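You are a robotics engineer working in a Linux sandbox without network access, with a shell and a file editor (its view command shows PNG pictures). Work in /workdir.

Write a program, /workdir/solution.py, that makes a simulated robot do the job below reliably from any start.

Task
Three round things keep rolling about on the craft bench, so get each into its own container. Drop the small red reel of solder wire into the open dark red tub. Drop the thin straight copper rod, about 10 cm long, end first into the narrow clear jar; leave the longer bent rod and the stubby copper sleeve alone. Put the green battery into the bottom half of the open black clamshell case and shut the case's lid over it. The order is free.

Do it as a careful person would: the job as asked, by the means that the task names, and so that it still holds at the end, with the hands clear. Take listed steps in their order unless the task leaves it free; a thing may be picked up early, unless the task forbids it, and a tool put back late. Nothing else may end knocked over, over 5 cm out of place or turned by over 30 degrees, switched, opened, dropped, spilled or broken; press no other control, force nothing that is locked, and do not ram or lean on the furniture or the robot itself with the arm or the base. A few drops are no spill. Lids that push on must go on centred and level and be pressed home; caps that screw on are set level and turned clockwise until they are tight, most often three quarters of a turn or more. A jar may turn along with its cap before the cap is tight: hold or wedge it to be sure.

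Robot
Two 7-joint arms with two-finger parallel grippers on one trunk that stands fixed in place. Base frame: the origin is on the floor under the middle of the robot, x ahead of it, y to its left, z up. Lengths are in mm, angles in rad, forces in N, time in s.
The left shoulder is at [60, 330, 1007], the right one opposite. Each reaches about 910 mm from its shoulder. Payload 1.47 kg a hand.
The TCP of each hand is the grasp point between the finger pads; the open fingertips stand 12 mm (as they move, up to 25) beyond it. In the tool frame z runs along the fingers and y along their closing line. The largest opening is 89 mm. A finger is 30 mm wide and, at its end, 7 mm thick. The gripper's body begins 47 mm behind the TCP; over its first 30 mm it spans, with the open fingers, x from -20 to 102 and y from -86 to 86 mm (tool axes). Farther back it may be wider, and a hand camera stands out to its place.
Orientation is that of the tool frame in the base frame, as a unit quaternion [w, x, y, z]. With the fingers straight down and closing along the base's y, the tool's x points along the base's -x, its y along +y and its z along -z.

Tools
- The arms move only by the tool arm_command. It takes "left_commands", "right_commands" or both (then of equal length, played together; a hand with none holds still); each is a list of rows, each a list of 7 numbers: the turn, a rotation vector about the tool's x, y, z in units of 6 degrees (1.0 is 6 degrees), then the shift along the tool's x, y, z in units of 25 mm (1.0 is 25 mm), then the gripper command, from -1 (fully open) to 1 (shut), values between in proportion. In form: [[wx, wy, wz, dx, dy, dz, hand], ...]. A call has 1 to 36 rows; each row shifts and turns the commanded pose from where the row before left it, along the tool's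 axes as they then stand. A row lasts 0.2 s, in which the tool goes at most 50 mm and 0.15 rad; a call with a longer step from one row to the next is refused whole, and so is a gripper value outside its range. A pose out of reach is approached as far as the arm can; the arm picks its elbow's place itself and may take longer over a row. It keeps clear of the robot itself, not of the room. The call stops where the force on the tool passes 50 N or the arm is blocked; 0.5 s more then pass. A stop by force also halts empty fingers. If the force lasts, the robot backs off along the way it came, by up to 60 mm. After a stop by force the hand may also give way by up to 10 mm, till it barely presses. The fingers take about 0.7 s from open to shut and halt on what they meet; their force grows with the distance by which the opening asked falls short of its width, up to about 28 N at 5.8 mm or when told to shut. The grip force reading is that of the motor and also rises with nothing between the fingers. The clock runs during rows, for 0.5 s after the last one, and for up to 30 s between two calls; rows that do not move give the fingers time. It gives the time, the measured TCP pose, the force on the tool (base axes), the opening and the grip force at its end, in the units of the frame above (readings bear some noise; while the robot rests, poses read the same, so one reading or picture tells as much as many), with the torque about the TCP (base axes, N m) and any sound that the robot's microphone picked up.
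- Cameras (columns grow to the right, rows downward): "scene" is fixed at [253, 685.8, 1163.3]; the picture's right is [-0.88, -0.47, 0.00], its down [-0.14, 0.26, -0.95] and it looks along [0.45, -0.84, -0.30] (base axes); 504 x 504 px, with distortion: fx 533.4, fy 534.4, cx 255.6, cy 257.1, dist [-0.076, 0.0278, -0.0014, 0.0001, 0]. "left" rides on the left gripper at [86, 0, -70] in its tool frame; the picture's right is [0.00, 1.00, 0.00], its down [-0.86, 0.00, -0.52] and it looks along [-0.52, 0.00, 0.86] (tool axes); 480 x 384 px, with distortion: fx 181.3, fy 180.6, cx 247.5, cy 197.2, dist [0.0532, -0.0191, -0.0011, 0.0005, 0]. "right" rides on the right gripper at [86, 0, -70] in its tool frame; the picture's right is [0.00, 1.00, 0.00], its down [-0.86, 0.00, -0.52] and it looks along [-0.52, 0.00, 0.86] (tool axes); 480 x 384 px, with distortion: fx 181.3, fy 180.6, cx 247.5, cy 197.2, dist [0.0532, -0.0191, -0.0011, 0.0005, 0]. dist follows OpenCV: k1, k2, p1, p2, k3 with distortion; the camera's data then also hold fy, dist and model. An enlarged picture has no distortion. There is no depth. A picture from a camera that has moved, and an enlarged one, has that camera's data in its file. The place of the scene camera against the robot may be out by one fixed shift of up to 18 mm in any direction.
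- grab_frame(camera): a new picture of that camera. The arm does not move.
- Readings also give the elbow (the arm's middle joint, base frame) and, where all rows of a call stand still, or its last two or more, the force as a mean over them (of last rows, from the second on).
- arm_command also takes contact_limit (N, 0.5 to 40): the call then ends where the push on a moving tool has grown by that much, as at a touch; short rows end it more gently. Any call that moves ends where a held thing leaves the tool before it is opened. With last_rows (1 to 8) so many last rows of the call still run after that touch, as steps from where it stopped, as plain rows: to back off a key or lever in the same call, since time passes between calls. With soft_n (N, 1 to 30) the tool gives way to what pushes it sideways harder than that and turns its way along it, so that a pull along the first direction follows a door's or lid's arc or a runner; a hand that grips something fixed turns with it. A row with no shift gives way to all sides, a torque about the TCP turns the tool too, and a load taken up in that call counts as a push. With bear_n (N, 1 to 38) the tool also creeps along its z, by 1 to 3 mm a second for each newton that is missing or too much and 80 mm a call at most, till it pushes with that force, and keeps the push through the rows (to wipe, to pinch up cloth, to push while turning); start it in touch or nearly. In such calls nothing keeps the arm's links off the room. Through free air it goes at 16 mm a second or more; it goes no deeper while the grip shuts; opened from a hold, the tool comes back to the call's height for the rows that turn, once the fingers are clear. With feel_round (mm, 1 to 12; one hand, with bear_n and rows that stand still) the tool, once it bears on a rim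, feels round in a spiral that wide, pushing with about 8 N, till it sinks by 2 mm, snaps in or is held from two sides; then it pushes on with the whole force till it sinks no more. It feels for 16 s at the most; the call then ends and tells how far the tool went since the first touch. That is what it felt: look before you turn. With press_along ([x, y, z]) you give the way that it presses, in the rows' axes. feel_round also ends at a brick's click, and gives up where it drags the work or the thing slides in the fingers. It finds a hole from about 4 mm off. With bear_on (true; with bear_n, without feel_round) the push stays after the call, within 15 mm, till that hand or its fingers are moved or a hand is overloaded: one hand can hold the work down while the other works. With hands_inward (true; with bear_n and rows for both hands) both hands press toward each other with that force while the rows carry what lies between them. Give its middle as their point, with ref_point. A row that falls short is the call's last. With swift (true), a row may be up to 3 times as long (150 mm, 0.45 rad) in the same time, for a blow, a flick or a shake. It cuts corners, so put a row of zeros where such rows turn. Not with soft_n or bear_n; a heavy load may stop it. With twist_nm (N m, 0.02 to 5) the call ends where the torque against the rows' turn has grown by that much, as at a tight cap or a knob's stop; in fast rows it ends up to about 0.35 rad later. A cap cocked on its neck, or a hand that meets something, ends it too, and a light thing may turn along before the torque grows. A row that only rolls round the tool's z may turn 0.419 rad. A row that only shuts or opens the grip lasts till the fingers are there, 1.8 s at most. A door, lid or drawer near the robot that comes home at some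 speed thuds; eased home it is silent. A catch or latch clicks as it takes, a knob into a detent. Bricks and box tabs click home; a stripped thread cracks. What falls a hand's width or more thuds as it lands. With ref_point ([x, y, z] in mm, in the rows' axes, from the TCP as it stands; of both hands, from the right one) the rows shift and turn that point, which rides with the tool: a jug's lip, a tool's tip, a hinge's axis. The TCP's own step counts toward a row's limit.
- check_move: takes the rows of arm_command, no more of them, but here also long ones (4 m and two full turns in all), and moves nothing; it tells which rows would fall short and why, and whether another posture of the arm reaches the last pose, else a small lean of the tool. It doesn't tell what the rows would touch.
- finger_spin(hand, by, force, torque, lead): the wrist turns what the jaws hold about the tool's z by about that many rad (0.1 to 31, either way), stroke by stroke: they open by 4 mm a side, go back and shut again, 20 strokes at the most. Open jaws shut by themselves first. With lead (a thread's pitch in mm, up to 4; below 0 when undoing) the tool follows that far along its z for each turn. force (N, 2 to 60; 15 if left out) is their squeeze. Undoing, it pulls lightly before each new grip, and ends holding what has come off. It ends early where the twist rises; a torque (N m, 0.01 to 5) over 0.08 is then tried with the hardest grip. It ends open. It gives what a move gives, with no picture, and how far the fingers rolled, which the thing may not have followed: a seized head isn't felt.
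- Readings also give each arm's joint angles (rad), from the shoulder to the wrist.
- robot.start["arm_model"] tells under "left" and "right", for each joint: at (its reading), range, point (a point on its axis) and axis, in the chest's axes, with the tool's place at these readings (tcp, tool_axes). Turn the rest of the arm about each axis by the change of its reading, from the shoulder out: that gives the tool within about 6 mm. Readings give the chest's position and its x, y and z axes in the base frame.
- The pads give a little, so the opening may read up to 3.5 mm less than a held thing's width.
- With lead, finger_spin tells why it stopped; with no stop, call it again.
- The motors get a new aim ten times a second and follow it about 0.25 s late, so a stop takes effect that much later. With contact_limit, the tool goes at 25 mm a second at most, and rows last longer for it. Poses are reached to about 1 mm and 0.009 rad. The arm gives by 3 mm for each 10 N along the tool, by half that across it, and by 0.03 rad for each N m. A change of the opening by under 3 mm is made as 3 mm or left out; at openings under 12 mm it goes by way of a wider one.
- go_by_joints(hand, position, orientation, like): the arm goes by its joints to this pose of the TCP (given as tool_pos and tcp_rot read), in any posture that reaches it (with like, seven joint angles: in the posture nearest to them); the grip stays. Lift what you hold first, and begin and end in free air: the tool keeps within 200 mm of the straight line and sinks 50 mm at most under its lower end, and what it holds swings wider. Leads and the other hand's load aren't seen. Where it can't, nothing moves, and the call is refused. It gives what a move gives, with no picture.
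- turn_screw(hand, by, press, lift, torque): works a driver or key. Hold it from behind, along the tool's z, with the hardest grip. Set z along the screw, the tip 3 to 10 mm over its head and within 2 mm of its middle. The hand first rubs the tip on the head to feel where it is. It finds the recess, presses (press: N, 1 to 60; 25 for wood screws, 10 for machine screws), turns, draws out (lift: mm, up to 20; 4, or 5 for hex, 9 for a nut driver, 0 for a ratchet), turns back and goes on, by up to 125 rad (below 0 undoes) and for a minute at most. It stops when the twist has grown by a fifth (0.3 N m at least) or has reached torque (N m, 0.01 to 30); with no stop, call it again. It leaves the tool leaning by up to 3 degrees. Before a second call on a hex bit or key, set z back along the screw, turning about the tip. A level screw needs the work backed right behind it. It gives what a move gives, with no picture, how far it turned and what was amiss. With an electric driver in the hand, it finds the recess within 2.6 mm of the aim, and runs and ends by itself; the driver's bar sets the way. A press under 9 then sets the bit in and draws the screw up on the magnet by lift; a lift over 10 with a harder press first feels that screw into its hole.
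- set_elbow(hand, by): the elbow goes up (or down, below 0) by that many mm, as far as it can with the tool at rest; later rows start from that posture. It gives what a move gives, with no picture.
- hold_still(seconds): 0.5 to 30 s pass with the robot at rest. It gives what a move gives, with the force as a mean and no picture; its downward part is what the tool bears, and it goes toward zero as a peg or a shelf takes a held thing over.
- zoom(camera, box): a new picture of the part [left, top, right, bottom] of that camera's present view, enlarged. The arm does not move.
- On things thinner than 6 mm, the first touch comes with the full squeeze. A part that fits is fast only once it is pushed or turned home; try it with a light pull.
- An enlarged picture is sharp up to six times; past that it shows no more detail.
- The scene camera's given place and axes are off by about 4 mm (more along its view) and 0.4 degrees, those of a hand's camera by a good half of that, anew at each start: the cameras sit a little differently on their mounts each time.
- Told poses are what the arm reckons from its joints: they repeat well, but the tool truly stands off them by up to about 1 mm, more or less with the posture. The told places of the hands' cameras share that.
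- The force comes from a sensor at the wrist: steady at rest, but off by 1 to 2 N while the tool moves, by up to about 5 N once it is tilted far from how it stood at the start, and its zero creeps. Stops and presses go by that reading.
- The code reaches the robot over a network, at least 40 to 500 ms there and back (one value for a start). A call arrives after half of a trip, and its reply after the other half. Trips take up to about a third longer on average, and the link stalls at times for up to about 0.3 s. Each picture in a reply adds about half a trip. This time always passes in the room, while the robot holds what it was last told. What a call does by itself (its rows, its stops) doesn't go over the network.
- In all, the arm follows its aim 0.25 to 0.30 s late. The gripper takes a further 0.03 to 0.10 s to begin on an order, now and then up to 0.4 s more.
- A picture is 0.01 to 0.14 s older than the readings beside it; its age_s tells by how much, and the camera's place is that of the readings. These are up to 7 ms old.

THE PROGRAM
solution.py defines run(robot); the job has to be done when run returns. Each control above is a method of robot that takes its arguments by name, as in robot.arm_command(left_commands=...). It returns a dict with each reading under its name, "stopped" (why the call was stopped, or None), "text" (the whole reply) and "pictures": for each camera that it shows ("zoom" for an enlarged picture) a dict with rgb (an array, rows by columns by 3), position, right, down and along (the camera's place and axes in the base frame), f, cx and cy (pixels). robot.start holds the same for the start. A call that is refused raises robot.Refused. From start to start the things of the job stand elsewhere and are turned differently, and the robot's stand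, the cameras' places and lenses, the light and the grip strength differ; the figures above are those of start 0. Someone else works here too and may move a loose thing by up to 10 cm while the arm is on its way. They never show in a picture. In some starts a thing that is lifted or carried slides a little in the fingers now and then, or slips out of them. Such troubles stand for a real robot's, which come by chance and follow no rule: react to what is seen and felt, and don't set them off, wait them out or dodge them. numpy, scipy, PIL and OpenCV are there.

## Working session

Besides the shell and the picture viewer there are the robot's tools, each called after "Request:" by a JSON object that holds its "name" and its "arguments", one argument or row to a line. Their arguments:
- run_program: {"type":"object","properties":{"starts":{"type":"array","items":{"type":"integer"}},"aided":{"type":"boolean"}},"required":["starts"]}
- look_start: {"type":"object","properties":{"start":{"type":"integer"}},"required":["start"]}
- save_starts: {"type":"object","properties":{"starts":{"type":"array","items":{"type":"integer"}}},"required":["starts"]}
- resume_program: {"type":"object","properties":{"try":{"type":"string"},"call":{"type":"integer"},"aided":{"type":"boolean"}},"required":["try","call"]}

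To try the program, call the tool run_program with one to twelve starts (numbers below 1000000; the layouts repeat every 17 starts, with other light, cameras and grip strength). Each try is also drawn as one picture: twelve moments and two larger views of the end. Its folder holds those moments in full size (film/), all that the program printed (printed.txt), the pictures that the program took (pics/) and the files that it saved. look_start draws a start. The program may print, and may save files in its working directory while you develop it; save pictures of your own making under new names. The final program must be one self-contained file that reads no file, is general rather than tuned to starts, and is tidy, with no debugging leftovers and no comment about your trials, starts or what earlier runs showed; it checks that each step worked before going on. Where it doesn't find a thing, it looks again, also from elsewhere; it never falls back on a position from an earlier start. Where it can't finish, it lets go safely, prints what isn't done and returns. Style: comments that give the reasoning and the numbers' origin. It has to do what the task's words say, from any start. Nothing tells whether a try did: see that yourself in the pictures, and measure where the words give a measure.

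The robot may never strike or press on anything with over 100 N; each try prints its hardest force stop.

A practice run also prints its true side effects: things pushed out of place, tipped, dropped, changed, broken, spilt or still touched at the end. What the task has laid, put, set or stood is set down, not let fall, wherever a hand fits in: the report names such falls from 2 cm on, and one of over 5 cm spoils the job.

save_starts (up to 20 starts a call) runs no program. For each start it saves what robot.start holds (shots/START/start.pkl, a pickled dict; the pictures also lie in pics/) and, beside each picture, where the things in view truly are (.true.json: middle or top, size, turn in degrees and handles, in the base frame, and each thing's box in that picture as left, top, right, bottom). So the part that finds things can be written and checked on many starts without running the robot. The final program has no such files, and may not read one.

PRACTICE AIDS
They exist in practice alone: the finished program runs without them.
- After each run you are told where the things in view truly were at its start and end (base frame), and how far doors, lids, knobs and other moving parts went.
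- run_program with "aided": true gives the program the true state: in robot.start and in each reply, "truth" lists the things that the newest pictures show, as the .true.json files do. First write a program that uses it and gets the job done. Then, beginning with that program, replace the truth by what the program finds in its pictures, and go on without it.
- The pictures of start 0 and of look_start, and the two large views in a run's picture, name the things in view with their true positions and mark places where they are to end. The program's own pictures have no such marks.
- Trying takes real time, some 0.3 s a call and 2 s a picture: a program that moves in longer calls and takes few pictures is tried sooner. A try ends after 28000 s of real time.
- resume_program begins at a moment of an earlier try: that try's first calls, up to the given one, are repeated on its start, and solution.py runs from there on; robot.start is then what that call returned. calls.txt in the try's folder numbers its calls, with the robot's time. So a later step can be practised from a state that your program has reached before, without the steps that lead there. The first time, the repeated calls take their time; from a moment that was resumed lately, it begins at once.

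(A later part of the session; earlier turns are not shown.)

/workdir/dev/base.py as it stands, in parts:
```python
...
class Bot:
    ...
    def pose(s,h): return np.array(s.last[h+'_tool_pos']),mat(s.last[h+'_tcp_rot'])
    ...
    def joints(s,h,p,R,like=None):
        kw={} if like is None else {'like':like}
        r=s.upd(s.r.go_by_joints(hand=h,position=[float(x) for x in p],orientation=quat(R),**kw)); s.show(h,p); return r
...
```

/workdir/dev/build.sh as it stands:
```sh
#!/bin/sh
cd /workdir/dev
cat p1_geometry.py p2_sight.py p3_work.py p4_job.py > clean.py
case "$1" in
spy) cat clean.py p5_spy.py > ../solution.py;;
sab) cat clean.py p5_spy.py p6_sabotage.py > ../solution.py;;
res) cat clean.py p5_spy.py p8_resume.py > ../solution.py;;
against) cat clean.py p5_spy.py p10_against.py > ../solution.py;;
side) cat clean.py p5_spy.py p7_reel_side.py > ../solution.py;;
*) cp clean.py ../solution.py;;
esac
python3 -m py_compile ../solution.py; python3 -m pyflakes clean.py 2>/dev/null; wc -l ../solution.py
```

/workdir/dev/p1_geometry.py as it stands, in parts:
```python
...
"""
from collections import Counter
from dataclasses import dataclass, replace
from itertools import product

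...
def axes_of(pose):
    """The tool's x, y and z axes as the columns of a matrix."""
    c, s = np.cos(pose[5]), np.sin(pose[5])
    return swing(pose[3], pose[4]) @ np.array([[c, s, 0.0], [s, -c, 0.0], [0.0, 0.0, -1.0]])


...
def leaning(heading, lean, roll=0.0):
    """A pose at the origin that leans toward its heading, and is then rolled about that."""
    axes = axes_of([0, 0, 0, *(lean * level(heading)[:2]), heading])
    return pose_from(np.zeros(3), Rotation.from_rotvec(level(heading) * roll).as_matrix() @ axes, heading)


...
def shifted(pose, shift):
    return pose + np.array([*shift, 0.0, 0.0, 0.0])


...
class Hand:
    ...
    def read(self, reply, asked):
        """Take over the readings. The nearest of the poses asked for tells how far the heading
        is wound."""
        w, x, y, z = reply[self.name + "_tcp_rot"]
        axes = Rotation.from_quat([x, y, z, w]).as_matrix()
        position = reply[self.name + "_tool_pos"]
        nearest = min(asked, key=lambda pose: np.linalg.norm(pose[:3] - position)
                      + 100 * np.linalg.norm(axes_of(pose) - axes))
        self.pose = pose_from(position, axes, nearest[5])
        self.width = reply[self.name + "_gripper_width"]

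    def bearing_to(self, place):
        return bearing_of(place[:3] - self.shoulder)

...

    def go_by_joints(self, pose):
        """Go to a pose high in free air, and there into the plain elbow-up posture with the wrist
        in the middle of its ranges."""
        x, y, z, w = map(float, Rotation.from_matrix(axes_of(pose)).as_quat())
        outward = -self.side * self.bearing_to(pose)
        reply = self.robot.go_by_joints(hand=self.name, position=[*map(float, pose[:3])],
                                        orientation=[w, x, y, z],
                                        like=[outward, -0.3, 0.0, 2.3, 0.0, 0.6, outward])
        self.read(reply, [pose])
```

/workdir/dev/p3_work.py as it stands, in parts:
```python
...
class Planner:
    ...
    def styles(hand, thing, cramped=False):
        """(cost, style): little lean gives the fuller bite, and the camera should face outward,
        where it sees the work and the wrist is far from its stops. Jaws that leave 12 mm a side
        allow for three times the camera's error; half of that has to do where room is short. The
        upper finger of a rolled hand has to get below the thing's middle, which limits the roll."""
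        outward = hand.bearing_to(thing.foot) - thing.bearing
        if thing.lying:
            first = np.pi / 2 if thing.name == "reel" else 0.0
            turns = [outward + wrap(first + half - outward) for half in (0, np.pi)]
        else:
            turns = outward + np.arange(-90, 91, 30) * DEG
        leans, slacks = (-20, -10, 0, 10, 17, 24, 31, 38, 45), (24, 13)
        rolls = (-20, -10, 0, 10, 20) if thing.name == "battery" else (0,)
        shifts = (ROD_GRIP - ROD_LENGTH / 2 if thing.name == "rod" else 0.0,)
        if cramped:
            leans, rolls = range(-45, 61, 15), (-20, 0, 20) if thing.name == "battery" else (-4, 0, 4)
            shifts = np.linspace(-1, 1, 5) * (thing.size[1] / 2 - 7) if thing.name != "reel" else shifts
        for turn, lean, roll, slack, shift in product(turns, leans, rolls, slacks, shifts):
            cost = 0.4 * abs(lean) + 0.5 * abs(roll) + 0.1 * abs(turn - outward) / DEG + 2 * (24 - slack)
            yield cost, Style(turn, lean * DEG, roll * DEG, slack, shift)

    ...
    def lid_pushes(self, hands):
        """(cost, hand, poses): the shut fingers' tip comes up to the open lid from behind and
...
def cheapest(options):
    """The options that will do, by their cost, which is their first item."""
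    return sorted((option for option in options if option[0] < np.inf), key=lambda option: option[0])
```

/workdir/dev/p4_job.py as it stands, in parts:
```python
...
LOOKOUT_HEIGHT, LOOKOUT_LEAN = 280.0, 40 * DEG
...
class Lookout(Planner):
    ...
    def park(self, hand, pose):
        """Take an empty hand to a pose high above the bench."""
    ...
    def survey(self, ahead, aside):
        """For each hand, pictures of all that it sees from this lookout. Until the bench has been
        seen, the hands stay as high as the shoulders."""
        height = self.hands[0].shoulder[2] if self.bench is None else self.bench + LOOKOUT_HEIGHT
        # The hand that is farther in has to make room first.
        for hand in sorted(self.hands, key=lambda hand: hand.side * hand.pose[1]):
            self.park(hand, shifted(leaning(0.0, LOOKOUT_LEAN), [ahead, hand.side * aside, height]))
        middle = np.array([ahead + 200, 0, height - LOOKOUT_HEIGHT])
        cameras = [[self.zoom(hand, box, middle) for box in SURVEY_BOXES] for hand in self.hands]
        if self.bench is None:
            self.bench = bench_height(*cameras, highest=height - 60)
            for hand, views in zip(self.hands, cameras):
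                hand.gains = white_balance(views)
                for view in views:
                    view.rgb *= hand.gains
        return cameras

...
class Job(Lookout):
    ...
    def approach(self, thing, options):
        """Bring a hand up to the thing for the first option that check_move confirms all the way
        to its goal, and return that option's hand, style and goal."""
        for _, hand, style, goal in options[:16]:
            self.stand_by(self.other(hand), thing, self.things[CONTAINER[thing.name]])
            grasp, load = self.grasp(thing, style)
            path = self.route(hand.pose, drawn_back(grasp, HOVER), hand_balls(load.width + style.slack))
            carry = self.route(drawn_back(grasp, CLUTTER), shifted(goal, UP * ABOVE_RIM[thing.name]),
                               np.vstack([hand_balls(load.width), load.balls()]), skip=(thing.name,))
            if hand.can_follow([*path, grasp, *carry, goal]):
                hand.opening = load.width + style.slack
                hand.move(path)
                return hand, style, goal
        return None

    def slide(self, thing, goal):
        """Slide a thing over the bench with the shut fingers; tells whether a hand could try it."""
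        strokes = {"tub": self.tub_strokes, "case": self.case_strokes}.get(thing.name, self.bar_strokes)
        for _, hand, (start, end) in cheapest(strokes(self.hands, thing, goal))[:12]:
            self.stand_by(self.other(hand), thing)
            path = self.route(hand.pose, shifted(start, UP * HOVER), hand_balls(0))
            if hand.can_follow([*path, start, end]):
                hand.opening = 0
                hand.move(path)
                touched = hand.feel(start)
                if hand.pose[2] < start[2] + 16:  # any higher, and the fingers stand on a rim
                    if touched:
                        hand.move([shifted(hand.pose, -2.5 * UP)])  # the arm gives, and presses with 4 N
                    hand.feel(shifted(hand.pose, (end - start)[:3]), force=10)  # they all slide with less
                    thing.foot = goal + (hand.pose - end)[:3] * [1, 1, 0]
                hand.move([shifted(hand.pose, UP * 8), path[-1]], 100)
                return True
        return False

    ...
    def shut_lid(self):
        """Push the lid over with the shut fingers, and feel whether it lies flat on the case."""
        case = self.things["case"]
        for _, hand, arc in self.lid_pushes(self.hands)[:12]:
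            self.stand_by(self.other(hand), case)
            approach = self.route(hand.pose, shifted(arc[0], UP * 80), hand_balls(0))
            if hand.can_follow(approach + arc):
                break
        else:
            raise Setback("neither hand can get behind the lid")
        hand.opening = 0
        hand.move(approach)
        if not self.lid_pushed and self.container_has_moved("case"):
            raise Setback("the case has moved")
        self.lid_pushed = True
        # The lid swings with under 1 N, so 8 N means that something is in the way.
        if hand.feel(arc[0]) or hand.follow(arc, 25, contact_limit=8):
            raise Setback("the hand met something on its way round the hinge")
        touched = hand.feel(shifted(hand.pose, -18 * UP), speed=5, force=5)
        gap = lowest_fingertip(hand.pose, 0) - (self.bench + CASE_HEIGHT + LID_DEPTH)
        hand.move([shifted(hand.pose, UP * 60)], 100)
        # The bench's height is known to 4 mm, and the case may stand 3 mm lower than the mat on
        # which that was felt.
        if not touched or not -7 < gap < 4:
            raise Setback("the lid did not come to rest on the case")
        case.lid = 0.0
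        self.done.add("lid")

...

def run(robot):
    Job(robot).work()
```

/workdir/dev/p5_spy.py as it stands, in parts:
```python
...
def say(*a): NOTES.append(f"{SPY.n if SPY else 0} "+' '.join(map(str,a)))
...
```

Request:
{"name": "resume_program", "arguments": {
  "try": "029_start167",
  "call": 293,
  "aided": true
}}

```text
start 167: the program ran to its end; ended at 529 s after 17 calls; force stops 1, the hardest at 50 N; side effects: none; picture: runs/030_start167/film.png
truly, at the start (base frame, mm): solder wire reel middle [659.0, 5.0, 739.0], turned 180.0 degrees; dark red tub middle [790.0, 200.0, 767.0], turned 180.0 degrees; rechargeable battery middle [660.0, 140.0, 732.0], turned 180.0 degrees; shell case top [796.0, -86.0, 727.0], turned -162.0 degrees; short copper rod middle [730.0, 65.0, 728.0], turned 180.0 degrees; clear parts jar middle [850.0, 70.0, 771.0], turned 180.0 degrees; clamshell case lid middle [821.0, -164.0, 809.0], turned to 95.0 degrees (shut 0.0, open 95.0); copper sleeve middle [680.0, -240.0, 729.0], turned 180.0 degrees
truly, at the end (base frame, mm): solder wire reel middle [801.0, 197.0, 743.0], turned -165.0 degrees; dark red tub middle [790.0, 200.0, 767.0], turned -180.0 degrees; rechargeable battery middle [656.0, -111.0, 730.0], turned -156.0 degrees; shell case top [820.0, -118.0, 727.0], turned -152.0 degrees; short copper rod middle [844.0, 73.0, 779.0], turned 161.0 degrees; clear parts jar middle [850.0, 70.0, 771.0], turned 180.0 degrees; clamshell case lid middle [859.0, -189.0, 809.0], turned to 95.0 degrees (shut 0.0, open 95.0); copper sleeve middle [680.0, -240.0, 729.0], turned 180.0 degrees; pliers middle [748.0, -353.0, 731.0], turned -175.0 degrees; grey bench mat middle [852.0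, 303.0, 724.0], turned 180.0 degrees; black clamshell case middle [820.0, -118.0, 739.0], turned -152.0 degrees; cross screwdriver middle [720.0, -450.0, 738.0], turned -176.0 degrees
truly, parts that move: clamshell case lid turns from 0 (shut) to 95 (open) degrees: 95 at the start, 94.9 to 95 on the way, 95 at the end
, (23, 'r'), (23, 'r'), (23, 'r'), (24, 'r'), (24, 'r'), (24, 'r'), (24, 'r'), (24, 'r'), (24, 'r'), (24, 'r'), (24, 'r'), (25, 'r'), (25, 'r'), (25, 'r'), (25, 'r'), (26, 'r'), (26, 'r'), (26, 'r'), (26, 'r'), (26, 'r'), (26, 'r'), (27, 'r'), (27, 'r'), (27, 'r'), (27, 'r'), (28, 'r'), (28, 'r'), (28, 'r'), (28, 'r'), (29, 'r'), (29, 'r'), (29, 'r')]
right 10 20 31 0 right hand would fall short: row 16, 17, 18, 19, 20 (row 16: the arm is stretched; short by 23.0 mm and 0.07 rad; another posture of the arm reaches the last pose)
right 10 20 24 0 right hand would fall short: row 15, 16, 17, 18, 19, 20 (row 15: the arm is stretched; short by 31.0 mm and 0.087 rad; another posture of the arm reaches the last pose)
right 10 21 38 0 right hand would fall short: row 16, 17, 18, 19, 20, 21 (row 16: joint 7 at its end (1 is at the shoulder); short by 4.0 mm and 0.017 rad; another posture of the arm reaches the last pose)
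left 16 27 45 0 left hand would fall short: row 13, 14, 15, 16, 17, 18, 19, 20, 21, 22, 23, 24, 25, 26, 27 (row 13: the arm would meet the other arm; short by 24.0 mm and 0.07 rad; another posture of the arm reaches the last pose)
left 16 27 45 10 left hand would fall short: row 12, 13, 14, 15, 16, 17, 18, 19, 20, 21, 22, 23, 24, 25, 26, 27 (row 12: the arm would meet the other arm; short by 21.0 mm and 0.052 rad; another posture of the arm reaches the last pose)
left 15 25 38 -10 left hand would fall short: row 13, 14, 15, 16, 17, 18, 19, 20, 21, 22, 23, 24, 25 (row 13: joint 1 at its end (1 is at the shoulder); short by 7.0 mm and 0.017 rad; another posture of the arm reaches the last pose)
[0.042, -0.433, 0.264, 2.637, -0.372, 0.269, 0.648]
right 10 20 31 0 every row is in reach
right 10 20 24 0 every row is in reach
right 10 21 38 0 every row is in reach
left 16 27 45 0 left hand would fall short: row 13, 14, 15, 16, 17, 18, 19, 20, 21, 22, 23, 24, 25, 26, 27 (row 13: the arm would meet the other arm; short by 24.0 mm and 0.07 rad; another posture of the arm reaches the last pose)
left 16 27 45 10 left hand would fall short: row 12, 13, 14, 15, 16, 17, 18, 19, 20, 21, 22, 23, 24, 25, 26, 27 (row 12: the arm would meet the other arm; short by 21.0 mm and 0.052 rad; another posture of the arm reaches the last pose)
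left 15 25 38 -10 left hand would fall short: row 13, 14, 15, 16, 17, 18, 19, 20, 21, 22, 23, 24, 25 (row 13: joint 1 at its end (1 is at the shoulder); short by 8.0 mm and 0.035 rad; another posture of the arm reaches the last pose)
```

```bash
cd /workdir; head -c 400 runs/030_start167/printed.txt; sed -n 262,294p runs/029_start167/calls.txt | tr '\n' ';'; python3 - <<'EOF'
import pickle
L=pickle.load(open('/workdir/runs/029_start167/log.pkl','rb'))
p=None
for e in L:
    if 'survey' in e['tag']:
        s=(e['state']['left_joint angles'],e['state']['right_joint angles'])
        if s!=p: print(e['n'],*s)
        p=s
EOF
```

```text
[-1.401, -0.951, 1.107, 2.232, -1.854, -0.955, 2.365] [1.906, -1.511, -1.215, 2.189, -1.599, 0.955, 0.36]
[(14, 'r'), (14, 'r'), (15, 'r'), (15, 'r'), (16, 'r'), (16, 'r'), (17, 'r'), (17, 'r'), (18, 'r'), (19, 'r'), (19, 'r'), (19, 'r'), (19, 'r'), (19, 'r'), (19, 'r'), (20, 'r'), (20, 'r'), (20, 'r'), (20, 'r'), (21, 'r'), (21, 'r'), (21, 'r'), (21, 'r'), (21, 'r'), (22, 'r'), (22, 'r'), (22, 'r262 466.4 s zoom;263 470.4 s zoom;264 470.7 s zoom;265 471.9 s zoom;266 472.1 s zoom;267 476.5 s check_move;268 479.5 s arm_command;269 479.6 s check_move;270 479.7 s check_move;271 479.8 s check_move;272 479.9 s check_move;273 480.1 s check_move;274 480.2 s check_move;275 480.3 s check_move;276 480.4 s check_move;277 486.8 s arm_command;278 490.7 s arm_command;279 491.5 s arm_command;280 499.3 s arm_command;281 501.8 s arm_command;282 501.9 s check_move;283 508.2 s arm_command;284 508.3 s check_move;285 511.3 s arm_command;286 511.4 s zoom;287 511.6 s zoom;288 511.8 s zoom;289 511.9 s zoom;290 516.1 s zoom;291 516.4 s zoom;292 518.6 s check_move;293 521.6 s arm_command;294 521.7 s check_move;3 [0.038, -0.445, 0.274, 2.627, -0.342, 0.291, 0.621]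 [-0.012, -0.452, 0.328, 2.632, -0.255, 0.279, 0.555]
36 [-0.01, -0.447, 0.325, 2.628, -0.25, 0.283, 0.539] [-0.026, -0.452, 0.344, 2.635, -0.23, 0.278, 0.534]
69 [2.822, 0.529, -2.459, 2.632, 0.248, 0.281, 0.192] [-2.161, 0.508, 2.519, 2.553, -1.087, 0.559, 1.143]
92 [1.25, -0.621, -0.827, 2.522, -1.227, 0.719, 1.223] [-2.194, 0.494, 2.548, 2.552, -1.066, 0.546, 1.134]
115 [1.21, -0.607, -0.801, 2.538, -1.225, 0.689, 1.222] [-1.862, 0.646, 2.295, 2.529, -1.262, 0.742, 1.248]
138 [1.183, -0.593, -0.778, 2.538, -1.21, 0.675, 1.218] [-0.211, -0.492, 0.555, 2.635, 0.051, 0.271, 0.328]
171 [1.11, -0.559, -0.73, 2.543, -1.159, 0.623, 1.185] [-0.319, -0.529, 0.684, 2.635, 0.234, 0.272, 0.199]
194 [1.08, -0.548, -0.705, 2.546, -1.147, 0.607, 1.18] [-0.271, -0.511, 0.625, 2.632, 0.157, 0.281, 0.246]
220 [1.065, -0.534, -0.691, 2.55, -1.143, 0.599, 1.185] [-1.194, -0.627, 1.133, 2.166, -2.241, -0.668, 2.646]
259 [1.787, -1.208, -1.037, 2.513, -1.613, 1.368, 1.33] [-1.176, -0.599, 1.134, 2.159, -2.286, -0.648, 2.681]
286 [1.777, -1.194, -1.035, 2.508, -1.599, 1.353, 1.325] [-1.401, -0.953, 1.107, 2.232, -1.854, -0.956, 2.365]
348 [1.735, -1.134, -1.035, 2.51, -1.574, 1.283, 1.325] [-1.393, -0.937, 1.103, 2.232, -1.862, -0.948, 2.354]
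421 [1.7, -1.084, -1.031, 2.513, -1.552, 1.23, 1.332] [-1.398, -0.948, 1.108, 2.224, -1.866, -0.953, 2.375]
496 [1.665, -1.031, -1.026, 2.51, -1.515, 1.173, 1.325] [-1.396, -0.944, 1.107, 2.234, -1.855, -0.948, 2.363]
```

```bash
cd /workdir; ls runs/*/log.pkl | tr '\n' ' '; python3 - <<'EOF'
import pickle,glob,numpy as np
for f in sorted(glob.glob('/workdir/runs/*/log.pkl'))[-60:]:
    L=pickle.load(open(f,'rb')); p=None; out=[]
    for e in L:
        if 'survey' in e['tag']:
            s=(e['state']['left_joint angles'],e['state']['right_joint angles'])
            if s!=p: out.append('%d:%.1f/%.1f'%(e['n'],*[np.abs(np.array(q)-[0,-0.3,0,2.3,0,0.6,0]).max() for q in s]))
            p=s
    print(f.split('/')[3],' '.join(out[:9]))
EOF
```

```text
runs/008_start1/log.pkl runs/008_start16/log.pkl runs/009_start1/log.pkl runs/009_start12/log.pkl runs/009_start13/log.pkl runs/009_start14/log.pkl runs/009_start2/log.pkl runs/009_start3/log.pkl runs/009_start4/log.pkl runs/009_start5/log.pkl runs/009_start7/log.pkl runs/009_start9/log.pkl runs/010_start6/log.pkl runs/010_start7/log.pkl runs/011_start12/log.pkl runs/011_start3/log.pkl runs/011_start6/log.pkl runs/011_start7/log.pkl runs/012_start100/log.pkl runs/012_start101/log.pkl runs/012_start102/log.pkl runs/012_start103/log.pkl runs/012_start104/log.pkl runs/012_start105/log.pkl runs/012_start106/log.pkl runs/012_start107/log.pkl runs/012_start108/log.pkl runs/012_start109/log.pkl runs/012_start110/log.pkl runs/012_start111/log.pkl runs/013_start120/log.pkl runs/013_start121/log.pkl runs/013_start122/log.pkl runs/013_start123/log.pkl runs/013_start124/log.pkl runs/013_start125/log.pkl runs/014_start122/log.pkl runs/014_start125/log.pkl runs/014_start126/log.pkl runs/014_start127/log.pkl runs/014_start128/log.pkl runs/014_start129/log.pkl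 runs/016_start130/log.pkl runs/016_start131/log.pkl runs/016_start132/log.pkl runs/016_start133/log.pkl runs/017_start130/log.pkl runs/017_start131/log.pkl runs/017_start132/log.pkl runs/017_start133/log.pkl runs/018_start132/log.pkl runs/018_start140/log.pkl runs/018_start141/log.pkl runs/018_start142/log.pkl runs/018_start143/log.pkl runs/018_start144/log.pkl runs/018_start145/log.pkl runs/018_start146/log.pkl runs/018_start147/log.pkl runs/018_start148/log.pkl runs/018_start149/log.pkl runs/018_start150/log.pkl runs/021_start3008/log.pkl runs/022_start3008/log.pkl runs/023_start3008/log.pkl runs/024_start3008/log.pkl runs/027_start3008/log.pkl runs/028_start160/log.pkl runs/028_start161/log.pkl runs/028_start162/log.pkl runs/028_start163/log.pkl runs/028_start164/log.pkl runs/028_start165/log.pkl runs/029_start163/log.pkl runs/029_start166/log.pkl runs/029_start167/log.pkl runs/029_start168/log.pkl runs/029_start169/log.pkl runs/029_start170/log.pkl 012_start101 3:0.6/0.6 36:0.6/0.6 68:0.5/0.6 91:0.5/0.8 122:0.6/0.8
012_start102 3:0.6/0.6 36:0.6/0.6 58:0.5/0.6 80:0.5/0.7 114:0.7/0.7 146:0.7/0.5 165:0.6/0.7
012_start103 3:0.6/0.6 36:0.5/0.6 58:0.5/0.7 90:0.5/0.5 113:0.5/0.7 145:0.5/0.8
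012_start104 3:0.6/0.6 36:0.6/0.6 68:0.6/0.5 91:0.6/0.6 122:0.7/0.5
012_start105 3:0.6/0.6 36:0.6/0.6 68:0.6/0.5 91:0.6/0.6 122:0.7/0.6
012_start106 3:0.6/0.6 36:0.7/0.6 68:0.6/0.5 91:0.6/0.6 122:0.8/0.6
012_start107 3:0.6/0.5 25:0.7/0.5 58:0.6/0.5 90:0.6/0.7 113:0.6/0.5 135:0.6/0.5 166:0.6/0.6
012_start108 3:0.6/0.6 36:0.5/0.6 58:0.5/0.6 90:2.2/0.6 113:2.2/0.8 144:0.5/0.8
012_start109 3:0.6/0.6 36:0.6/0.6 68:0.5/0.6 91:0.5/0.5 126:0.5/0.6
012_start110 3:0.6/0.6 36:0.6/0.5 68:0.6/0.6 91:0.6/0.5 122:0.7/0.5
012_start111 3:0.6/0.6 27:0.6/0.6 39:1.0/1.0 67:0.9/0.6 90:0.8/0.6 124:0.8/0.7
013_start120 3:0.6/0.6 36:0.5/0.6 62:0.5/1.3 92:0.5/1.3 118:0.5/1.3 148:0.5/1.3 180:0.5/1.3 203:0.5/1.3 235:0.5/1.1
013_start121 3:0.6/0.7 27:0.6/0.6 60:0.7/0.6 86:0.7/0.6 116:0.7/0.6 138:0.7/0.5 160:0.8/0.5 182:0.7/0.6 214:0.7/0.6
013_start122 3:0.6/0.6 36:0.6/0.6 62:0.6/0.6 92:0.6/0.5 118:0.7/0.5 144:0.7/0.5 176:0.7/0.7 199:0.7/0.5 221:0.6/0.5
013_start123 3:0.6/0.6 36:0.6/0.6 62:0.6/0.6 92:0.6/0.5 118:0.4/0.5 145:0.4/0.5 177:0.5/2.3 200:0.5/2.3 231:0.7/2.4
013_start124 3:0.6/0.6 36:0.6/0.5 59:0.6/0.5 91:2.2/0.5 114:2.2/0.7 140:2.2/0.6 170:2.2/0.7 201:2.3/0.8
013_start125 3:0.6/0.6 36:0.5/0.6 62:0.4/0.6 70:0.5/0.6 97:0.5/0.6 119:0.5/0.6 150:0.6/0.6 173:0.6/0.5 192:0.6/0.6
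014_start122 3:0.6/0.6 36:0.6/0.6 62:0.6/1.3 70:0.6/1.3 93:0.5/1.3 119:0.5/1.4 142:0.5/1.4 161:0.5/1.4 193:0.5/1.3
014_start125 3:0.6/0.6 36:0.6/0.6 62:2.4/0.6 97:0.5/0.6 123:0.5/0.5 158:0.5/0.7 190:0.5/0.5 211:0.5/0.7
014_start126 3:0.6/0.6 36:0.5/0.6 62:0.5/0.5 92:0.5/0.5 118:2.5/0.5 148:0.7/0.5 180:0.6/0.7 203:0.6/0.5 234:0.8/0.5
014_start127 3:0.6/0.5 36:0.6/0.5 62:2.4/0.5 92:0.6/0.5 118:0.6/0.5 141:0.6/0.5 173:0.6/0.7 196:0.6/0.5 222:0.5/0.5
014_start128 3:0.6/0.6 36:0.6/0.6 62:0.5/0.6 85:0.5/0.6 111:2.3/0.6 141:0.5/0.6 173:0.5/0.5 196:0.4/0.8 227:0.7/0.7
014_start129 3:0.6/0.6 36:0.6/0.6 62:0.6/0.6 92:0.6/0.5 118:0.5/0.5 153:0.8/0.5 185:0.7/0.6 206:0.7/0.5
016_start130 3:0.6/0.6
016_start131 3:0.6/0.6
016_start132 3:0.6/0.6
016_start133 3:0.6/0.6
017_start130 3:0.6/0.6 29:0.6/1.1 66:0.5/1.1 98:0.5/1.0 121:0.5/1.1 145:0.6/1.1 171:0.8/1.1 202:2.8/1.0
017_start131 3:0.6/0.6 29:2.7/0.5 66:0.8/0.5 98:0.8/0.5 121:0.8/0.7 152:1.1/0.7
017_start132 3:0.6/0.6 25:0.6/0.7 58:0.5/0.6 90:0.6/0.6 113:0.6/0.8 145:0.5/0.8 169:0.5/0.7 201:0.5/0.7 224:0.5/0.6
017_start133 3:0.6/0.6 29:0.6/1.3 66:0.7/1.3 90:0.7/1.3 113:0.7/1.4 147:0.6/1.4 179:2.3/1.3 200:2.3/1.3
018_start132 3:0.6/0.6 27:0.6/0.6 49:0.6/0.6 81:0.8/0.6 104:0.8/0.8 135:0.9/0.7 168:0.9/0.7
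018_start140 3:0.6/0.6 36:0.6/0.6 68:0.6/0.5 91:0.6/0.5 125:0.7/0.5
018_start141 3:0.6/0.6 36:0.6/0.6 68:0.6/0.5 91:0.6/0.6 122:0.7/0.6
018_start142 3:0.6/0.6 36:0.5/0.6 68:0.5/0.5 91:0.5/0.5 122:0.7/0.5
018_start143 3:0.6/0.6 36:0.6/0.6 68:0.5/0.6 91:0.5/0.5 126:0.5/0.7
018_start144 3:0.6/0.6 36:0.6/0.6 68:0.6/0.6 91:0.6/0.5 122:0.7/0.5
018_start145 3:0.6/0.6 36:0.6/0.5 68:0.6/0.6 91:0.6/0.6 115:0.6/0.7 139:0.6/0.6 173:0.8/0.6
018_start146 3:0.6/0.6 36:0.5/0.6 68:0.5/0.6 91:0.5/0.5 122:0.7/0.5
018_start147 3:0.6/0.6 36:0.5/0.6 59:0.5/0.7 91:2.7/0.6 114:2.4/0.8 145:2.4/0.8
018_start148 3:0.6/0.6 36:0.6/0.6 68:0.6/0.6 91:0.6/0.8 115:0.5/0.8 141:0.9/0.7 175:1.0/0.7
018_start149 3:0.6/0.6 36:0.6/0.6 59:0.6/0.6 91:2.3/0.6 114:2.3/0.8 145:0.6/0.7
018_start150 3:0.6/0.6 36:0.6/0.6 68:0.5/0.5 91:0.5/0.7 122:0.7/0.7
021_start3008 3:0.6/0.6 36:0.6/0.6 68:0.5/0.6 91:0.5/0.8 112:0.5/1.0 135:0.5/1.0 147:1.1/0.9 157:0.6/0.8 176:0.5/1.3
022_start3008 3:0.6/0.6 26:0.6/0.6 45:0.7/0.6 68:0.7/0.6
023_start3008 3:0.6/0.6 26:0.7/0.6 45:0.6/0.6 64:0.6/0.6 95:0.5/0.6
024_start3008 3:0.6/0.6 26:0.6/0.6 45:0.6/0.6 64:0.6/0.7 83:0.6/0.7 102:0.5/0.6 121:0.5/0.7 140:0.5/0.6 159:0.5/0.7
027_start3008 3:0.6/0.6 26:0.7/0.6 46:0.6/0.7 78:0.8/0.6
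028_start160 3:0.6/0.6 36:0.6/0.6 69:0.6/0.7 92:0.5/0.6 124:0.5/0.5 147:0.5/0.7 180:0.5/0.8 204:0.5/0.8 238:0.5/1.9
028_start161 3:0.6/0.6 36:0.6/0.6 59:0.6/0.6 91:0.6/0.6 114:0.5/0.8 147:2.3/0.7 170:2.3/0.7 196:2.4/0.9 227:2.4/2.8
028_start162 3:0.6/0.6 36:0.8/0.6 69:1.8/2.9 92:1.8/0.7 118:1.8/0.6 150:1.8/0.8 173:1.8/0.6 206:1.8/0.9 236:1.8/0.9
028_start163 3:0.6/0.6 36:0.6/0.6 69:1.2/2.9 92:1.6/2.7 111:1.6/2.7 136:1.6/2.4 165:1.7/2.4 192:1.9/2.4 223:1.9/2.4
028_start164 3:0.6/0.6 36:0.6/0.6 69:0.6/0.8 92:0.6/0.7 118:0.6/0.8 150:0.6/0.6 173:0.6/0.8 206:0.9/0.7 241:0.9/0.6
028_start165 3:0.6/0.7 27:0.6/0.6 60:0.7/0.6 93:0.7/0.6 116:0.7/0.6 138:0.7/0.6 170:0.6/0.5 193:0.6/0.7 215:0.6/0.6
029_start163 3:0.6/0.6 36:0.5/0.6 69:1.2/2.9 92:1.9/2.7 124:1.9/0.8 147:1.8/0.7 174:1.9/0.6 205:1.9/0.6
029_start166 3:0.6/0.6 25:0.7/0.6 58:0.7/0.6 89:0.6/0.6 112:0.6/0.5 144:0.6/0.5 167:0.6/0.6 200:0.7/0.5 230:0.7/0.6
029_start167 3:0.6/0.6 36:0.5/0.5 69:2.8/2.5 92:1.2/2.5 115:1.2/2.3 138:1.2/0.6 171:1.2/0.7 194:1.2/0.6 220:1.2/2.6
029_start168 3:0.6/0.6 36:0.7/0.6 69:1.4/2.7 92:1.3/2.4 124:1.3/2.3 147:1.3/0.6 174:1.9/0.6 208:1.8/1.0
029_start169 3:0.6/0.6 36:0.6/0.6 67:2.4/0.6 90:0.8/0.6 116:0.9/0.6 148:0.8/0.5 171:0.8/0.8 204:0.9/0.5 226:0.9/0.5
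029_start170 3:0.6/0.6 36:0.7/0.6 69:0.6/0.8 92:0.7/0.7 112:0.7/0.8 144:0.6/0.7 167:0.6/0.9 190:0.7/0.9 221:0.7/2.5
```

```bash
cd /workdir/dev; python3 - <<'EOF'
def sub(path, old, new):
    s=open(path).read(); assert s.count(old)==1,(path,old,s.count(old)); open(path,'w').write(s.replace(old,new))
sub('p1_geometry.py','''from collections import Counter
''','''from collections import Counter
from contextlib import suppress
''')
sub('p1_geometry.py','''        self.width = reply[self.name + "_gripper_width"]
''','''        self.width = reply[self.name + "_gripper_width"]
        self.joints = np.array(reply[self.name + "_joint angles"])
''')
s=open('p1_geometry.py').read()
a=s.index('    def go_by_joints(self, pose):')
s=s[:a]+'''    def plain_posture(self, pose):
        """Roughly the joint angles with the elbow up and the wrist in the middle of its ranges."""
        outward = -self.side * self.bearing_to(pose)
        return [outward, -0.3, 0.0, 2.3, 0.0, 0.6, outward]

    def go_by_joints(self, pose):
        """Go to a pose high in free air, and there into the plain posture."""
        x, y, z, w = map(float, Rotation.from_matrix(axes_of(pose)).as_quat())
        reply = self.robot.go_by_joints(hand=self.name, position=[*map(float, pose[:3])],
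                                        orientation=[w, x, y, z], like=self.plain_posture(pose))
        self.read(reply, [pose])

    def untwist(self):
        """A wide turn of the hand can leave the shoulder or the wrist flipped over, where they soon
        meet their stops. Joints that are over a quarter turn from the plain posture tell of that."""
        if np.abs(self.joints - self.plain_posture(self.pose)).max() > np.pi / 2:
            with suppress(self.robot.Refused):
                self.go_by_joints(self.pose)
'''
open('p1_geometry.py','w').write(s)
sub('p4_job.py','''            self.park(hand, shifted(leaning(0.0, LOOKOUT_LEAN), [ahead, hand.side * aside, height]))
''','''            self.park(hand, shifted(leaning(0.0, LOOKOUT_LEAN), [ahead, hand.side * aside, height]))
            hand.untwist()
''')
sub('p4_job.py','''        for _, hand, style, goal in options[:16]:
''','''        for _, hand, style, goal in shortlist(options):
''')
sub('p4_job.py','''in cheapest(strokes(self.hands, thing, goal))[:12]:''','''in shortlist(strokes(self.hands, thing, goal)):''')
sub('p4_job.py','''in self.lid_pushes(self.hands)[:12]:''','''in shortlist(self.lid_pushes(self.hands)):''')
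sub('p3_work.py','''        rolls = (-20, -10, 0, 10, 20) if thing.name == "battery" else (0,)
''','''        rolls = (-10, 0, 10) if thing.name == "battery" else (-4, 0, 4) if cramped else (0,)
''')
sub('p3_work.py','''            leans, rolls = range(-45, 61, 15), (-20, 0, 20) if thing.name == "battery" else (-4, 0, 4)
''','''            leans = range(-45, 61, 15)
''')
s=open('p3_work.py').read()
s+='''

def shortlist(options):
    """The dozen cheapest options of each hand, which is their second item."""
    taken = Counter()
    for option in cheapest(options):
        taken[option[1]] += 1
        if taken[option[1]] <= 12:
            yield option
'''
open('p3_work.py','w').write(s)
s=open('p5_spy.py').read()
s=s.replace("def run(robot):","""_gbj=Hand.go_by_joints
def gbj(self,pose):
    j=self.joints.copy(); _gbj(self,pose); say(' byjoints',inspect.stack(0)[1].function,self.name,j.round(1),self.joints.round(1))
Hand.go_by_joints=gbj
def run(robot):""")
open('p5_spy.py','w').write(s)
EOF
./build.sh against; export OMP_NUM_THREADS=1 OPENBLAS_NUM_THREADS=1; ( (python3 feas.py battery 30 3 at > /tmp/f1 2>&1; python3 feas.py battery 150 3 > /tmp/f2 2>&1 ) &)
```

```text
1511 ../solution.py
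```

Request:
{"name": "run_program", "arguments": {
  "starts": [167,171,172,173,174,175],
  "aided": true
}}

```text
start 167: the program ran to its end; ended at 356 s after 209 calls; force stops 0; side effects: none; picture: runs/031_start167/film.png
truly, at the start (base frame, mm): solder wire reel middle [659.0, 5.0, 739.0], turned 180.0 degrees; dark red tub middle [790.0, 200.0, 767.0], turned 180.0 degrees; rechargeable battery middle [660.0, 140.0, 732.0], turned 180.0 degrees; shell case top [796.0, -86.0, 727.0], turned -162.0 degrees; short copper rod middle [730.0, 65.0, 728.0], turned 180.0 degrees; clear parts jar middle [850.0, 70.0, 771.0], turned 180.0 degrees; clamshell case lid middle [821.0, -164.0, 809.0], turned to 95.0 degrees (shut 0.0, open 95.0); copper sleeve middle [680.0, -240.0, 729.0], turned 180.0 degrees
truly, at the end (base frame, mm): solder wire reel middle [806.0, 203.0, 743.0], turned -158.0 degrees; dark red tub middle [790.0, 200.0, 767.0], turned 180.0 degrees; rechargeable battery middle [757.0, -96.0, 734.0], turned -121.0 degrees; short copper rod middle [851.0, 69.0, 779.0], turned -42.0 degrees; clear parts jar middle [850.0, 70.0, 771.0], turned 180.0 degrees; clamshell case lid middle [796.0, -85.0, 779.0], turned to -0.0 degrees (shut 0.0, open 95.0); copper sleeve middle [680.0, -240.0, 729.0], turned 180.0 degrees; pliers middle [748.0, -353.0, 731.0], turned -175.0 degrees; black clamshell case middle [796.0, -86.0, 739.0], turned -162.0 degrees; cross screwdriver middle [720.0, -450.0, 738.0], turned -176.0 degrees
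truly, parts that move: clamshell case lid turns from 0 (shut) to 95 (open) degrees: 95 at the start, -0 to 95 on the way, -0 at the end
SABOTAGE battery [759.   2.] 23 True 22
   STOPPED 54 stopped in row 12 (right hand): the held thing left the tool; the commanded pose is now the measured one
Starting over: the battery slipped out of the fingers
SABOTAGE rod [753.  12.] 19 True 14
   now [760.0, -1.0, 728.0] -161.0 front 92 along -8 call 150

start 171: the program ran to its end; ended at 514 s after 269 calls; force stops 0; side effects: none; picture: runs/031_start171/film.png
truly, at the start (base frame, mm): solder wire reel middle [609.0, -95.0, 739.0], turned 180.0 degrees; dark red tub middle [740.0, 100.0, 767.0], turned 180.0 degrees; rechargeable battery middle [610.0, 40.0, 732.0], turned 180.0 degrees; shell case top [746.0, -186.0, 727.0], turned -162.0 degrees; short copper rod middle [680.0, -35.0, 728.0], turned 180.0 degrees; clear parts jar middle [800.0, -30.0, 771.0], turned 180.0 degrees; clamshell case lid middle [770.0, -264.0, 809.0], turned to 95.0 degrees (shut 0.0, open 95.0)
truly, at the end (base frame, mm): solder wire reel middle [744.0, 97.0, 743.0], turned -161.0 degrees; dark red tub middle [739.0, 100.0, 767.0], turned -179.0 degrees; rechargeable battery middle [754.0, -210.0, 734.0], turned -110.0 degrees; short copper rod middle [804.0, -32.0, 779.0], turned -23.0 degrees; clear parts jar middle [800.0, -30.0, 771.0], turned 180.0 degrees; clamshell case lid middle [754.0, -207.0, 779.0], turned to -0.0 degrees (shut 0.0, open 95.0); copper sleeve middle [630.0, -340.0, 729.0], turned 180.0 degrees; black clamshell case middle [754.0, -207.0, 739.0], turned -162.0 degrees; grey bench mat middle [802.0, 203.0, 724.0], turned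 180.0 degrees; pliers middle [698.0, -453.0, 731.0], turned -175.0 degrees; bent copper rod middle [839.0, 243.0, 727.0], turned 176.0 degrees
truly, parts that move: clamshell case lid turns from 0 (shut) to 95 (open) degrees: 95 at the start, -0 to 95 on the way, -0 at the end
SABOTAGE battery [733. -91.] 18 True 22
   now [742.0, -130.0, 730.0] -162.0 front 55 along 13 call 72
SABOTAGE rod [ 737. -101.] 15 True 14
   now [743.0, -110.0, 728.0] -180.0 front 95 along 21 call 203

start 172: the program ran to its end; ended at 680 s after 324 calls; force stops 0; side effects: none; picture: runs/031_start172/film.png
truly, at the start (base frame, mm): solder wire reel middle [609.0, -45.0, 739.0], turned 180.0 degrees; dark red tub middle [740.0, 150.0, 767.0], turned 180.0 degrees; rechargeable battery middle [610.0, 90.0, 732.0], turned 180.0 degrees; shell case top [746.0, -136.0, 727.0], turned -162.0 degrees; short copper rod middle [680.0, 15.0, 728.0], turned 180.0 degrees; clear parts jar middle [800.0, 20.0, 771.0], turned 180.0 degrees; clamshell case lid middle [770.0, -214.0, 809.0], turned to 95.0 degrees (shut 0.0, open 95.0)
truly, at the end (base frame, mm): solder wire reel middle [746.0, 148.0, 743.0], turned -169.0 degrees; dark red tub middle [740.0, 150.0, 767.0], turned -180.0 degrees; rechargeable battery middle [760.0, -152.0, 734.0], turned -124.0 degrees; short copper rod middle [803.0, 16.0, 779.0], turned 77.0 degrees; clear parts jar middle [800.0, 20.0, 771.0], turned 180.0 degrees; clamshell case lid middle [756.0, -150.0, 779.0], turned to -0.0 degrees (shut 0.0, open 95.0); copper sleeve middle [630.0, -290.0, 729.0], turned 180.0 degrees; black clamshell case middle [756.0, -151.0, 739.0], turned -163.0 degrees; pliers middle [698.0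, -403.0, 731.0], turned -175.0 degrees; grey bench mat middle [802.0, 253.0, 724.0], turned 180.0 degrees; cross screwdriver middle [670.0, -500.0, 738.0], turned -176.0 degrees; bent copper rod middle [839.0, 293.0, 727.0], turned 176.0 degrees
truly, parts that move: clamshell case lid turns from 0 (shut) to 95 (open) degrees: 95 at the start, -0 to 95 on the way, -0 at the end
   STOPPED 22 stopped in row 13 (left hand): the held thing left the tool; the commanded pose is now the measured one
Starting over: the reel slipped out of the fingers
SABOTAGE battery [657. -65.] 6 True 33
   now [660.0, -100.0, 730.0] -175.0 front 61 along -71 call 98
Starting over: the fingers missed the battery
SABOTAGE rod [715. -52.] 17 True 17
   now [716.0, -56.0, 728.0] -175.0 front 103 along -10 call 259
Starting over: the fingers missed the rod

start 173: the program ran to its end; ended at 476 s after 264 calls; force stops 0; side effects: none; picture: runs/031_start173/film.png
truly, at the start (base frame, mm): solder wire reel middle [609.0, -45.0, 739.0], turned 180.0 degrees; dark red tub middle [740.0, 150.0, 767.0], turned 180.0 degrees; rechargeable battery middle [610.0, 90.0, 732.0], turned 180.0 degrees; shell case top [746.0, -136.0, 727.0], turned -162.0 degrees; short copper rod middle [680.0, 15.0, 728.0], turned 180.0 degrees; clear parts jar middle [800.0, 20.0, 771.0], turned 180.0 degrees; clamshell case lid middle [770.0, -214.0, 809.0], turned to 95.0 degrees (shut 0.0, open 95.0); copper sleeve middle [630.0, -290.0, 729.0], turned 180.0 degrees
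truly, at the end (base frame, mm): solder wire reel middle [736.0, 153.0, 743.0], turned -170.0 degrees; dark red tub middle [741.0, 150.0, 767.0], turned -179.0 degrees; rechargeable battery middle [754.0, -152.0, 734.0], turned -125.0 degrees; short copper rod middle [803.0, 21.0, 779.0], turned 143.0 degrees; clear parts jar middle [800.0, 20.0, 771.0], turned 180.0 degrees; clamshell case lid middle [752.0, -156.0, 779.0], turned to -0.0 degrees (shut 0.0, open 95.0); copper sleeve middle [630.0, -290.0, 729.0], turned 180.0 degrees; black clamshell case middle [752.0, -156.0, 739.0], turned -162.0 degrees; pliers middle [698.0, -403.0, 731.0], turned -175.0 degrees; grey bench mat middle [802.0, 253.0, 724.0], turned 180.0 degrees; cross screwdriver middle [670.0, -500.0, 738.0], turned -176.0 degrees; bent copper rod middle [839.0, 293.0, 727.0], turned 176.0 degrees
truly, parts that move: clamshell case lid turns from 0 (shut) to 95 (open) degrees: 95 at the start, -0 to 95 on the way, -0 at the end
   STOPPED 22 stopped in row 4 (left hand): the held thing left the tool; the commanded pose is now the measured one
Starting over: the reel slipped out of the fingers
SABOTAGE battery [682. -57.] 22 True 31
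   now [693.0, -87.0, 730.0] -161.0 front 63 along -35 call 97
SABOTAGE rod [709. -58.] 14 True 18
Starting over: the left hand fell short
   STOPPED 217 stopped in row 8 (left hand): the held thing left the tool; the commanded pose is now the measured one

start 174: the program ran to its end; ended at 345 s after 220 calls; force stops 0; side effects: none; picture: runs/031_start174/film.png
truly, at the start (base frame, mm): solder wire reel middle [609.0, -45.0, 739.0], turned 180.0 degrees; dark red tub middle [740.0, 150.0, 767.0], turned 180.0 degrees; rechargeable battery middle [610.0, 90.0, 732.0], turned 180.0 degrees; shell case top [746.0, -136.0, 727.0], turned -162.0 degrees; short copper rod middle [680.0, 15.0, 728.0], turned 180.0 degrees; clear parts jar middle [800.0, 20.0, 771.0], turned 180.0 degrees; clamshell case lid middle [770.0, -214.0, 809.0], turned to 95.0 degrees (shut 0.0, open 95.0); copper sleeve middle [630.0, -290.0, 729.0], turned 180.0 degrees
truly, at the end (base frame, mm): solder wire reel middle [764.0, 155.0, 743.0], turned -143.0 degrees; dark red tub middle [742.0, 150.0, 767.0], turned -178.0 degrees; rechargeable battery middle [745.0, -128.0, 734.0], turned 146.0 degrees; shell case top [746.0, -136.0, 727.0], turned -162.0 degrees; short copper rod middle [807.0, 23.0, 779.0], turned 14.0 degrees; clear parts jar middle [800.0, 20.0, 771.0], turned 180.0 degrees; clamshell case lid middle [746.0, -135.0, 779.0], turned to -0.0 degrees (shut 0.0, open 95.0); copper sleeve middle [630.0, -290.0, 729.0], turned 180.0 degrees; black clamshell case middle [746.0, -136.0, 739.0], turned -162.0 degrees; pliers middle [698.0, -403.0, 731.0], turned -175.0 degrees; grey bench mat middle [802.0, 253.0, 724.0], turned 180.0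 degrees; cross screwdriver middle [670.0, -500.0, 738.0], turned -176.0 degrees; bent copper rod middle [839.0, 293.0, 727.0], turned 176.0 degrees
truly, parts that move: clamshell case lid turns from 0 (shut) to 95 (open) degrees: 95 at the start, -0 to 95 on the way, -0 at the end
SABOTAGE battery [701. -51.] 14 True 29
Starting over: the fingers missed the battery
SABOTAGE rod [697. -40.] 17 True 19
   now [699.0, -52.0, 728.0] -163.0 front 94 along -19 call 150

start 175: the program ran to its end; ended at 437 s after 267 calls; force stops 0; side effects: none; picture: runs/031_start175/film.png
truly, at the start (base frame, mm): solder wire reel middle [609.0, -45.0, 739.0], turned 180.0 degrees; dark red tub middle [740.0, 150.0, 767.0], turned 180.0 degrees; rechargeable battery middle [610.0, 90.0, 732.0], turned 180.0 degrees; shell case top [746.0, -136.0, 727.0], turned -162.0 degrees; short copper rod middle [680.0, 15.0, 728.0], turned 180.0 degrees; clear parts jar middle [800.0, 20.0, 771.0], turned 180.0 degrees; clamshell case lid middle [770.0, -214.0, 809.0], turned to 95.0 degrees (shut 0.0, open 95.0)
truly, at the end (base frame, mm): solder wire reel middle [748.0, 148.0, 743.0], turned -162.0 degrees; dark red tub middle [740.0, 150.0, 767.0], turned -180.0 degrees; rechargeable battery middle [749.0, -162.0, 734.0], turned -106.0 degrees; shell case top [753.0, -159.0, 727.0], turned -162.0 degrees; short copper rod middle [735.0, -106.0, 726.0], turned -169.0 degrees; clear parts jar middle [800.0, 20.0, 771.0], turned 180.0 degrees; clamshell case lid middle [753.0, -158.0, 779.0], turned to -0.0 degrees (shut 0.0, open 95.0); copper sleeve middle [630.0, -290.0, 729.0], turned 180.0 degrees; black clamshell case middle [753.0, -159.0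, 739.0], turned -162.0 degrees; pliers middle [698.0, -403.0, 731.0], turned -175.0 degrees; grey bench mat middle [802.0, 253.0, 724.0], turned 180.0 degrees; cross screwdriver middle [670.0, -500.0, 738.0], turned -176.0 degrees; bent copper rod middle [839.0, 293.0, 727.0], turned 176.0 degrees
truly, parts that move: clamshell case lid turns from 0 (shut) to 95 (open) degrees: 95 at the start, -0 to 95 on the way, -0 at the end
SABOTAGE battery [697. -54.] 21 True 29
   now [713.0, -87.0, 730.0] -158.0 front 57 along -17 call 72
SABOTAGE rod [724. -59.] 16 True 15
   now [735.0, -106.0, 726.0] -169.0 front 56 along -1 call 203
Starting over: neither hand can get at the rod
Starting over: neither hand can get at the rod
Starting over: neither hand can get at the rod
Starting over: neither hand can get at the rod
Starting over: neither hand can get at the rod
Starting over: neither hand can get at the rod
Starting over: neither hand can get at the rod
Not done: the rod is not in the jar.
```

```bash
cd /workdir; grep -H 'byjoints untwist' runs/031*/notes.txt | cut -c6-200; grep -c cannot runs/031*/notes.txt; cat /tmp/f1 /tmp/f2; awk '$1>=98 && $1<=215' runs/031_start172/notes.txt | grep -v ' loc \|injar' | cut -c1-130
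```

```text
031_start171/notes.txt:259  byjoints untwist right [-1.1  0.5  1.9  2.2  1.9 -1.  -1.6] [ 0.  -0.4  0.3  2.6 -0.4  0.3  0.6]
031_start172/notes.txt:91  byjoints untwist left [ 2.4  0.8 -2.1  2.6  1.   0.5 -0.4] [ 0.1 -0.4  0.3  2.6 -0.4  0.3  0.6]
031_start172/notes.txt:94  byjoints untwist right [-2.7  0.4  3.   2.6 -0.8  0.4  0.9] [ 0.  -0.4  0.3  2.6 -0.4  0.3  0.6]
031_start172/notes.txt:139  byjoints untwist right [-1.8  0.7  2.2  2.5 -1.3  0.8  1.3] [ 0.1 -0.4  0.3  2.6 -0.4  0.3  0.6]
031_start173/notes.txt:93  byjoints untwist right [-2.4  0.4  2.8  2.6 -0.9  0.4  1. ] [ 0.1 -0.4  0.2  2.6 -0.4  0.3  0.6]
031_start173/notes.txt:223  byjoints untwist left [ 1.8 -1.3 -1.   2.5 -1.7  1.5  1.3] [ 0.1 -0.4  0.2  2.6 -0.3  0.3  0.6]
runs/031_start167/notes.txt:0
runs/031_start171/notes.txt:0
runs/031_start172/notes.txt:0
runs/031_start173/notes.txt:0
runs/031_start174/notes.txt:0
runs/031_start175/notes.txt:0
battery Counter({'case+direct': 7, 'battery(cannot)+case+rescue': 5, 'case+rescue': 4, 'case+battery+direct': 4, 'battery(cannot)+case+battery+direct': 3, 'battery(cannot)+battery(cannot)+case+direct': 2, 'battery+direct': 2, 'battery(cannot)+case+direct': 2, 'rescue': 1}) of 30
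battery Counter({'direct': 127, 'rescue': 19, 'battery+direct': 2, 'battery(cannot)+battery(cannot)+battery(cannot)+tub+rescue': 1, 'battery(cannot)+battery(cannot)+battery(cannot)+tub+battery+direct': 1}) of 150
98 SABOTAGED
106  approach battery 0 None
106  approach battery 0 None
111  feel slide left False dz -0.0 tip 742.7 w 0.0 [ 11. -33. -35.]
112    MOVED black clamshell case [746.0, -136.0, 739.0] -> [750.0, -150.0, 739.0] -161.0 0
112  feel slide left True dz 3.5 tip 746.2 w 0.0 [ 11. -33. -35.]
125  approach battery 0 None
125  approach battery 0 None
129  approach battery 480 ('right', [0, 45, -10], 24, -18)
132    MOVED black clamshell case [750.0, -150.0, 739.0] -> [753.0, -151.0, 739.0] -161.0 0
132  feel pick_up right True dz 24.9 tip 731.5 w 38.0 [46. -4.  9.]
136 SETBACK the fingers missed the battery
139  byjoints untwist right [-1.8  0.7  2.2  2.5 -1.3  0.8  1.3] [ 0.1 -0.4  0.3  2.6 -0.4  0.3  0.6]
149  approach battery 0 None
153  approach battery 54 ('right', [0, 60, -10], 24, -18)
156  feel pick_up right True dz 15.4 tip 722.1 w 38.0 [61. -1. 11.]
159 SETBACK None
177    MOVED 35 mm steel nail [679.0, 496.0, 728.0] -> [793.0, 458.0, 728.0] -175.0 0
179  approach battery 146 ('right', [0, 10, 0], 24, 0)
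182  feel pick_up right True dz 20.8 tip 724.9 w 38.0 [10.  0.  3.]
190  feel set_down right True dz 17.2 tip 726.5 w 14.0 [16.  1. 56.]
193    MOVED rechargeable battery [756.0, -150.0, 736.0] -> [760.0, -152.0, 734.0] -124.0 91
200    MOVED 35 mm steel nail [793.0, 458.0, 728.0] -> [679.0, 496.0, 728.0] 180.0 0
214  feel shut_lid right False dz 0.8 tip 827.4 w 0.0 [19.  5. 14.]
```

```bash
cd /workdir/dev; ./build.sh sab
```

```text
1518 ../solution.py
```

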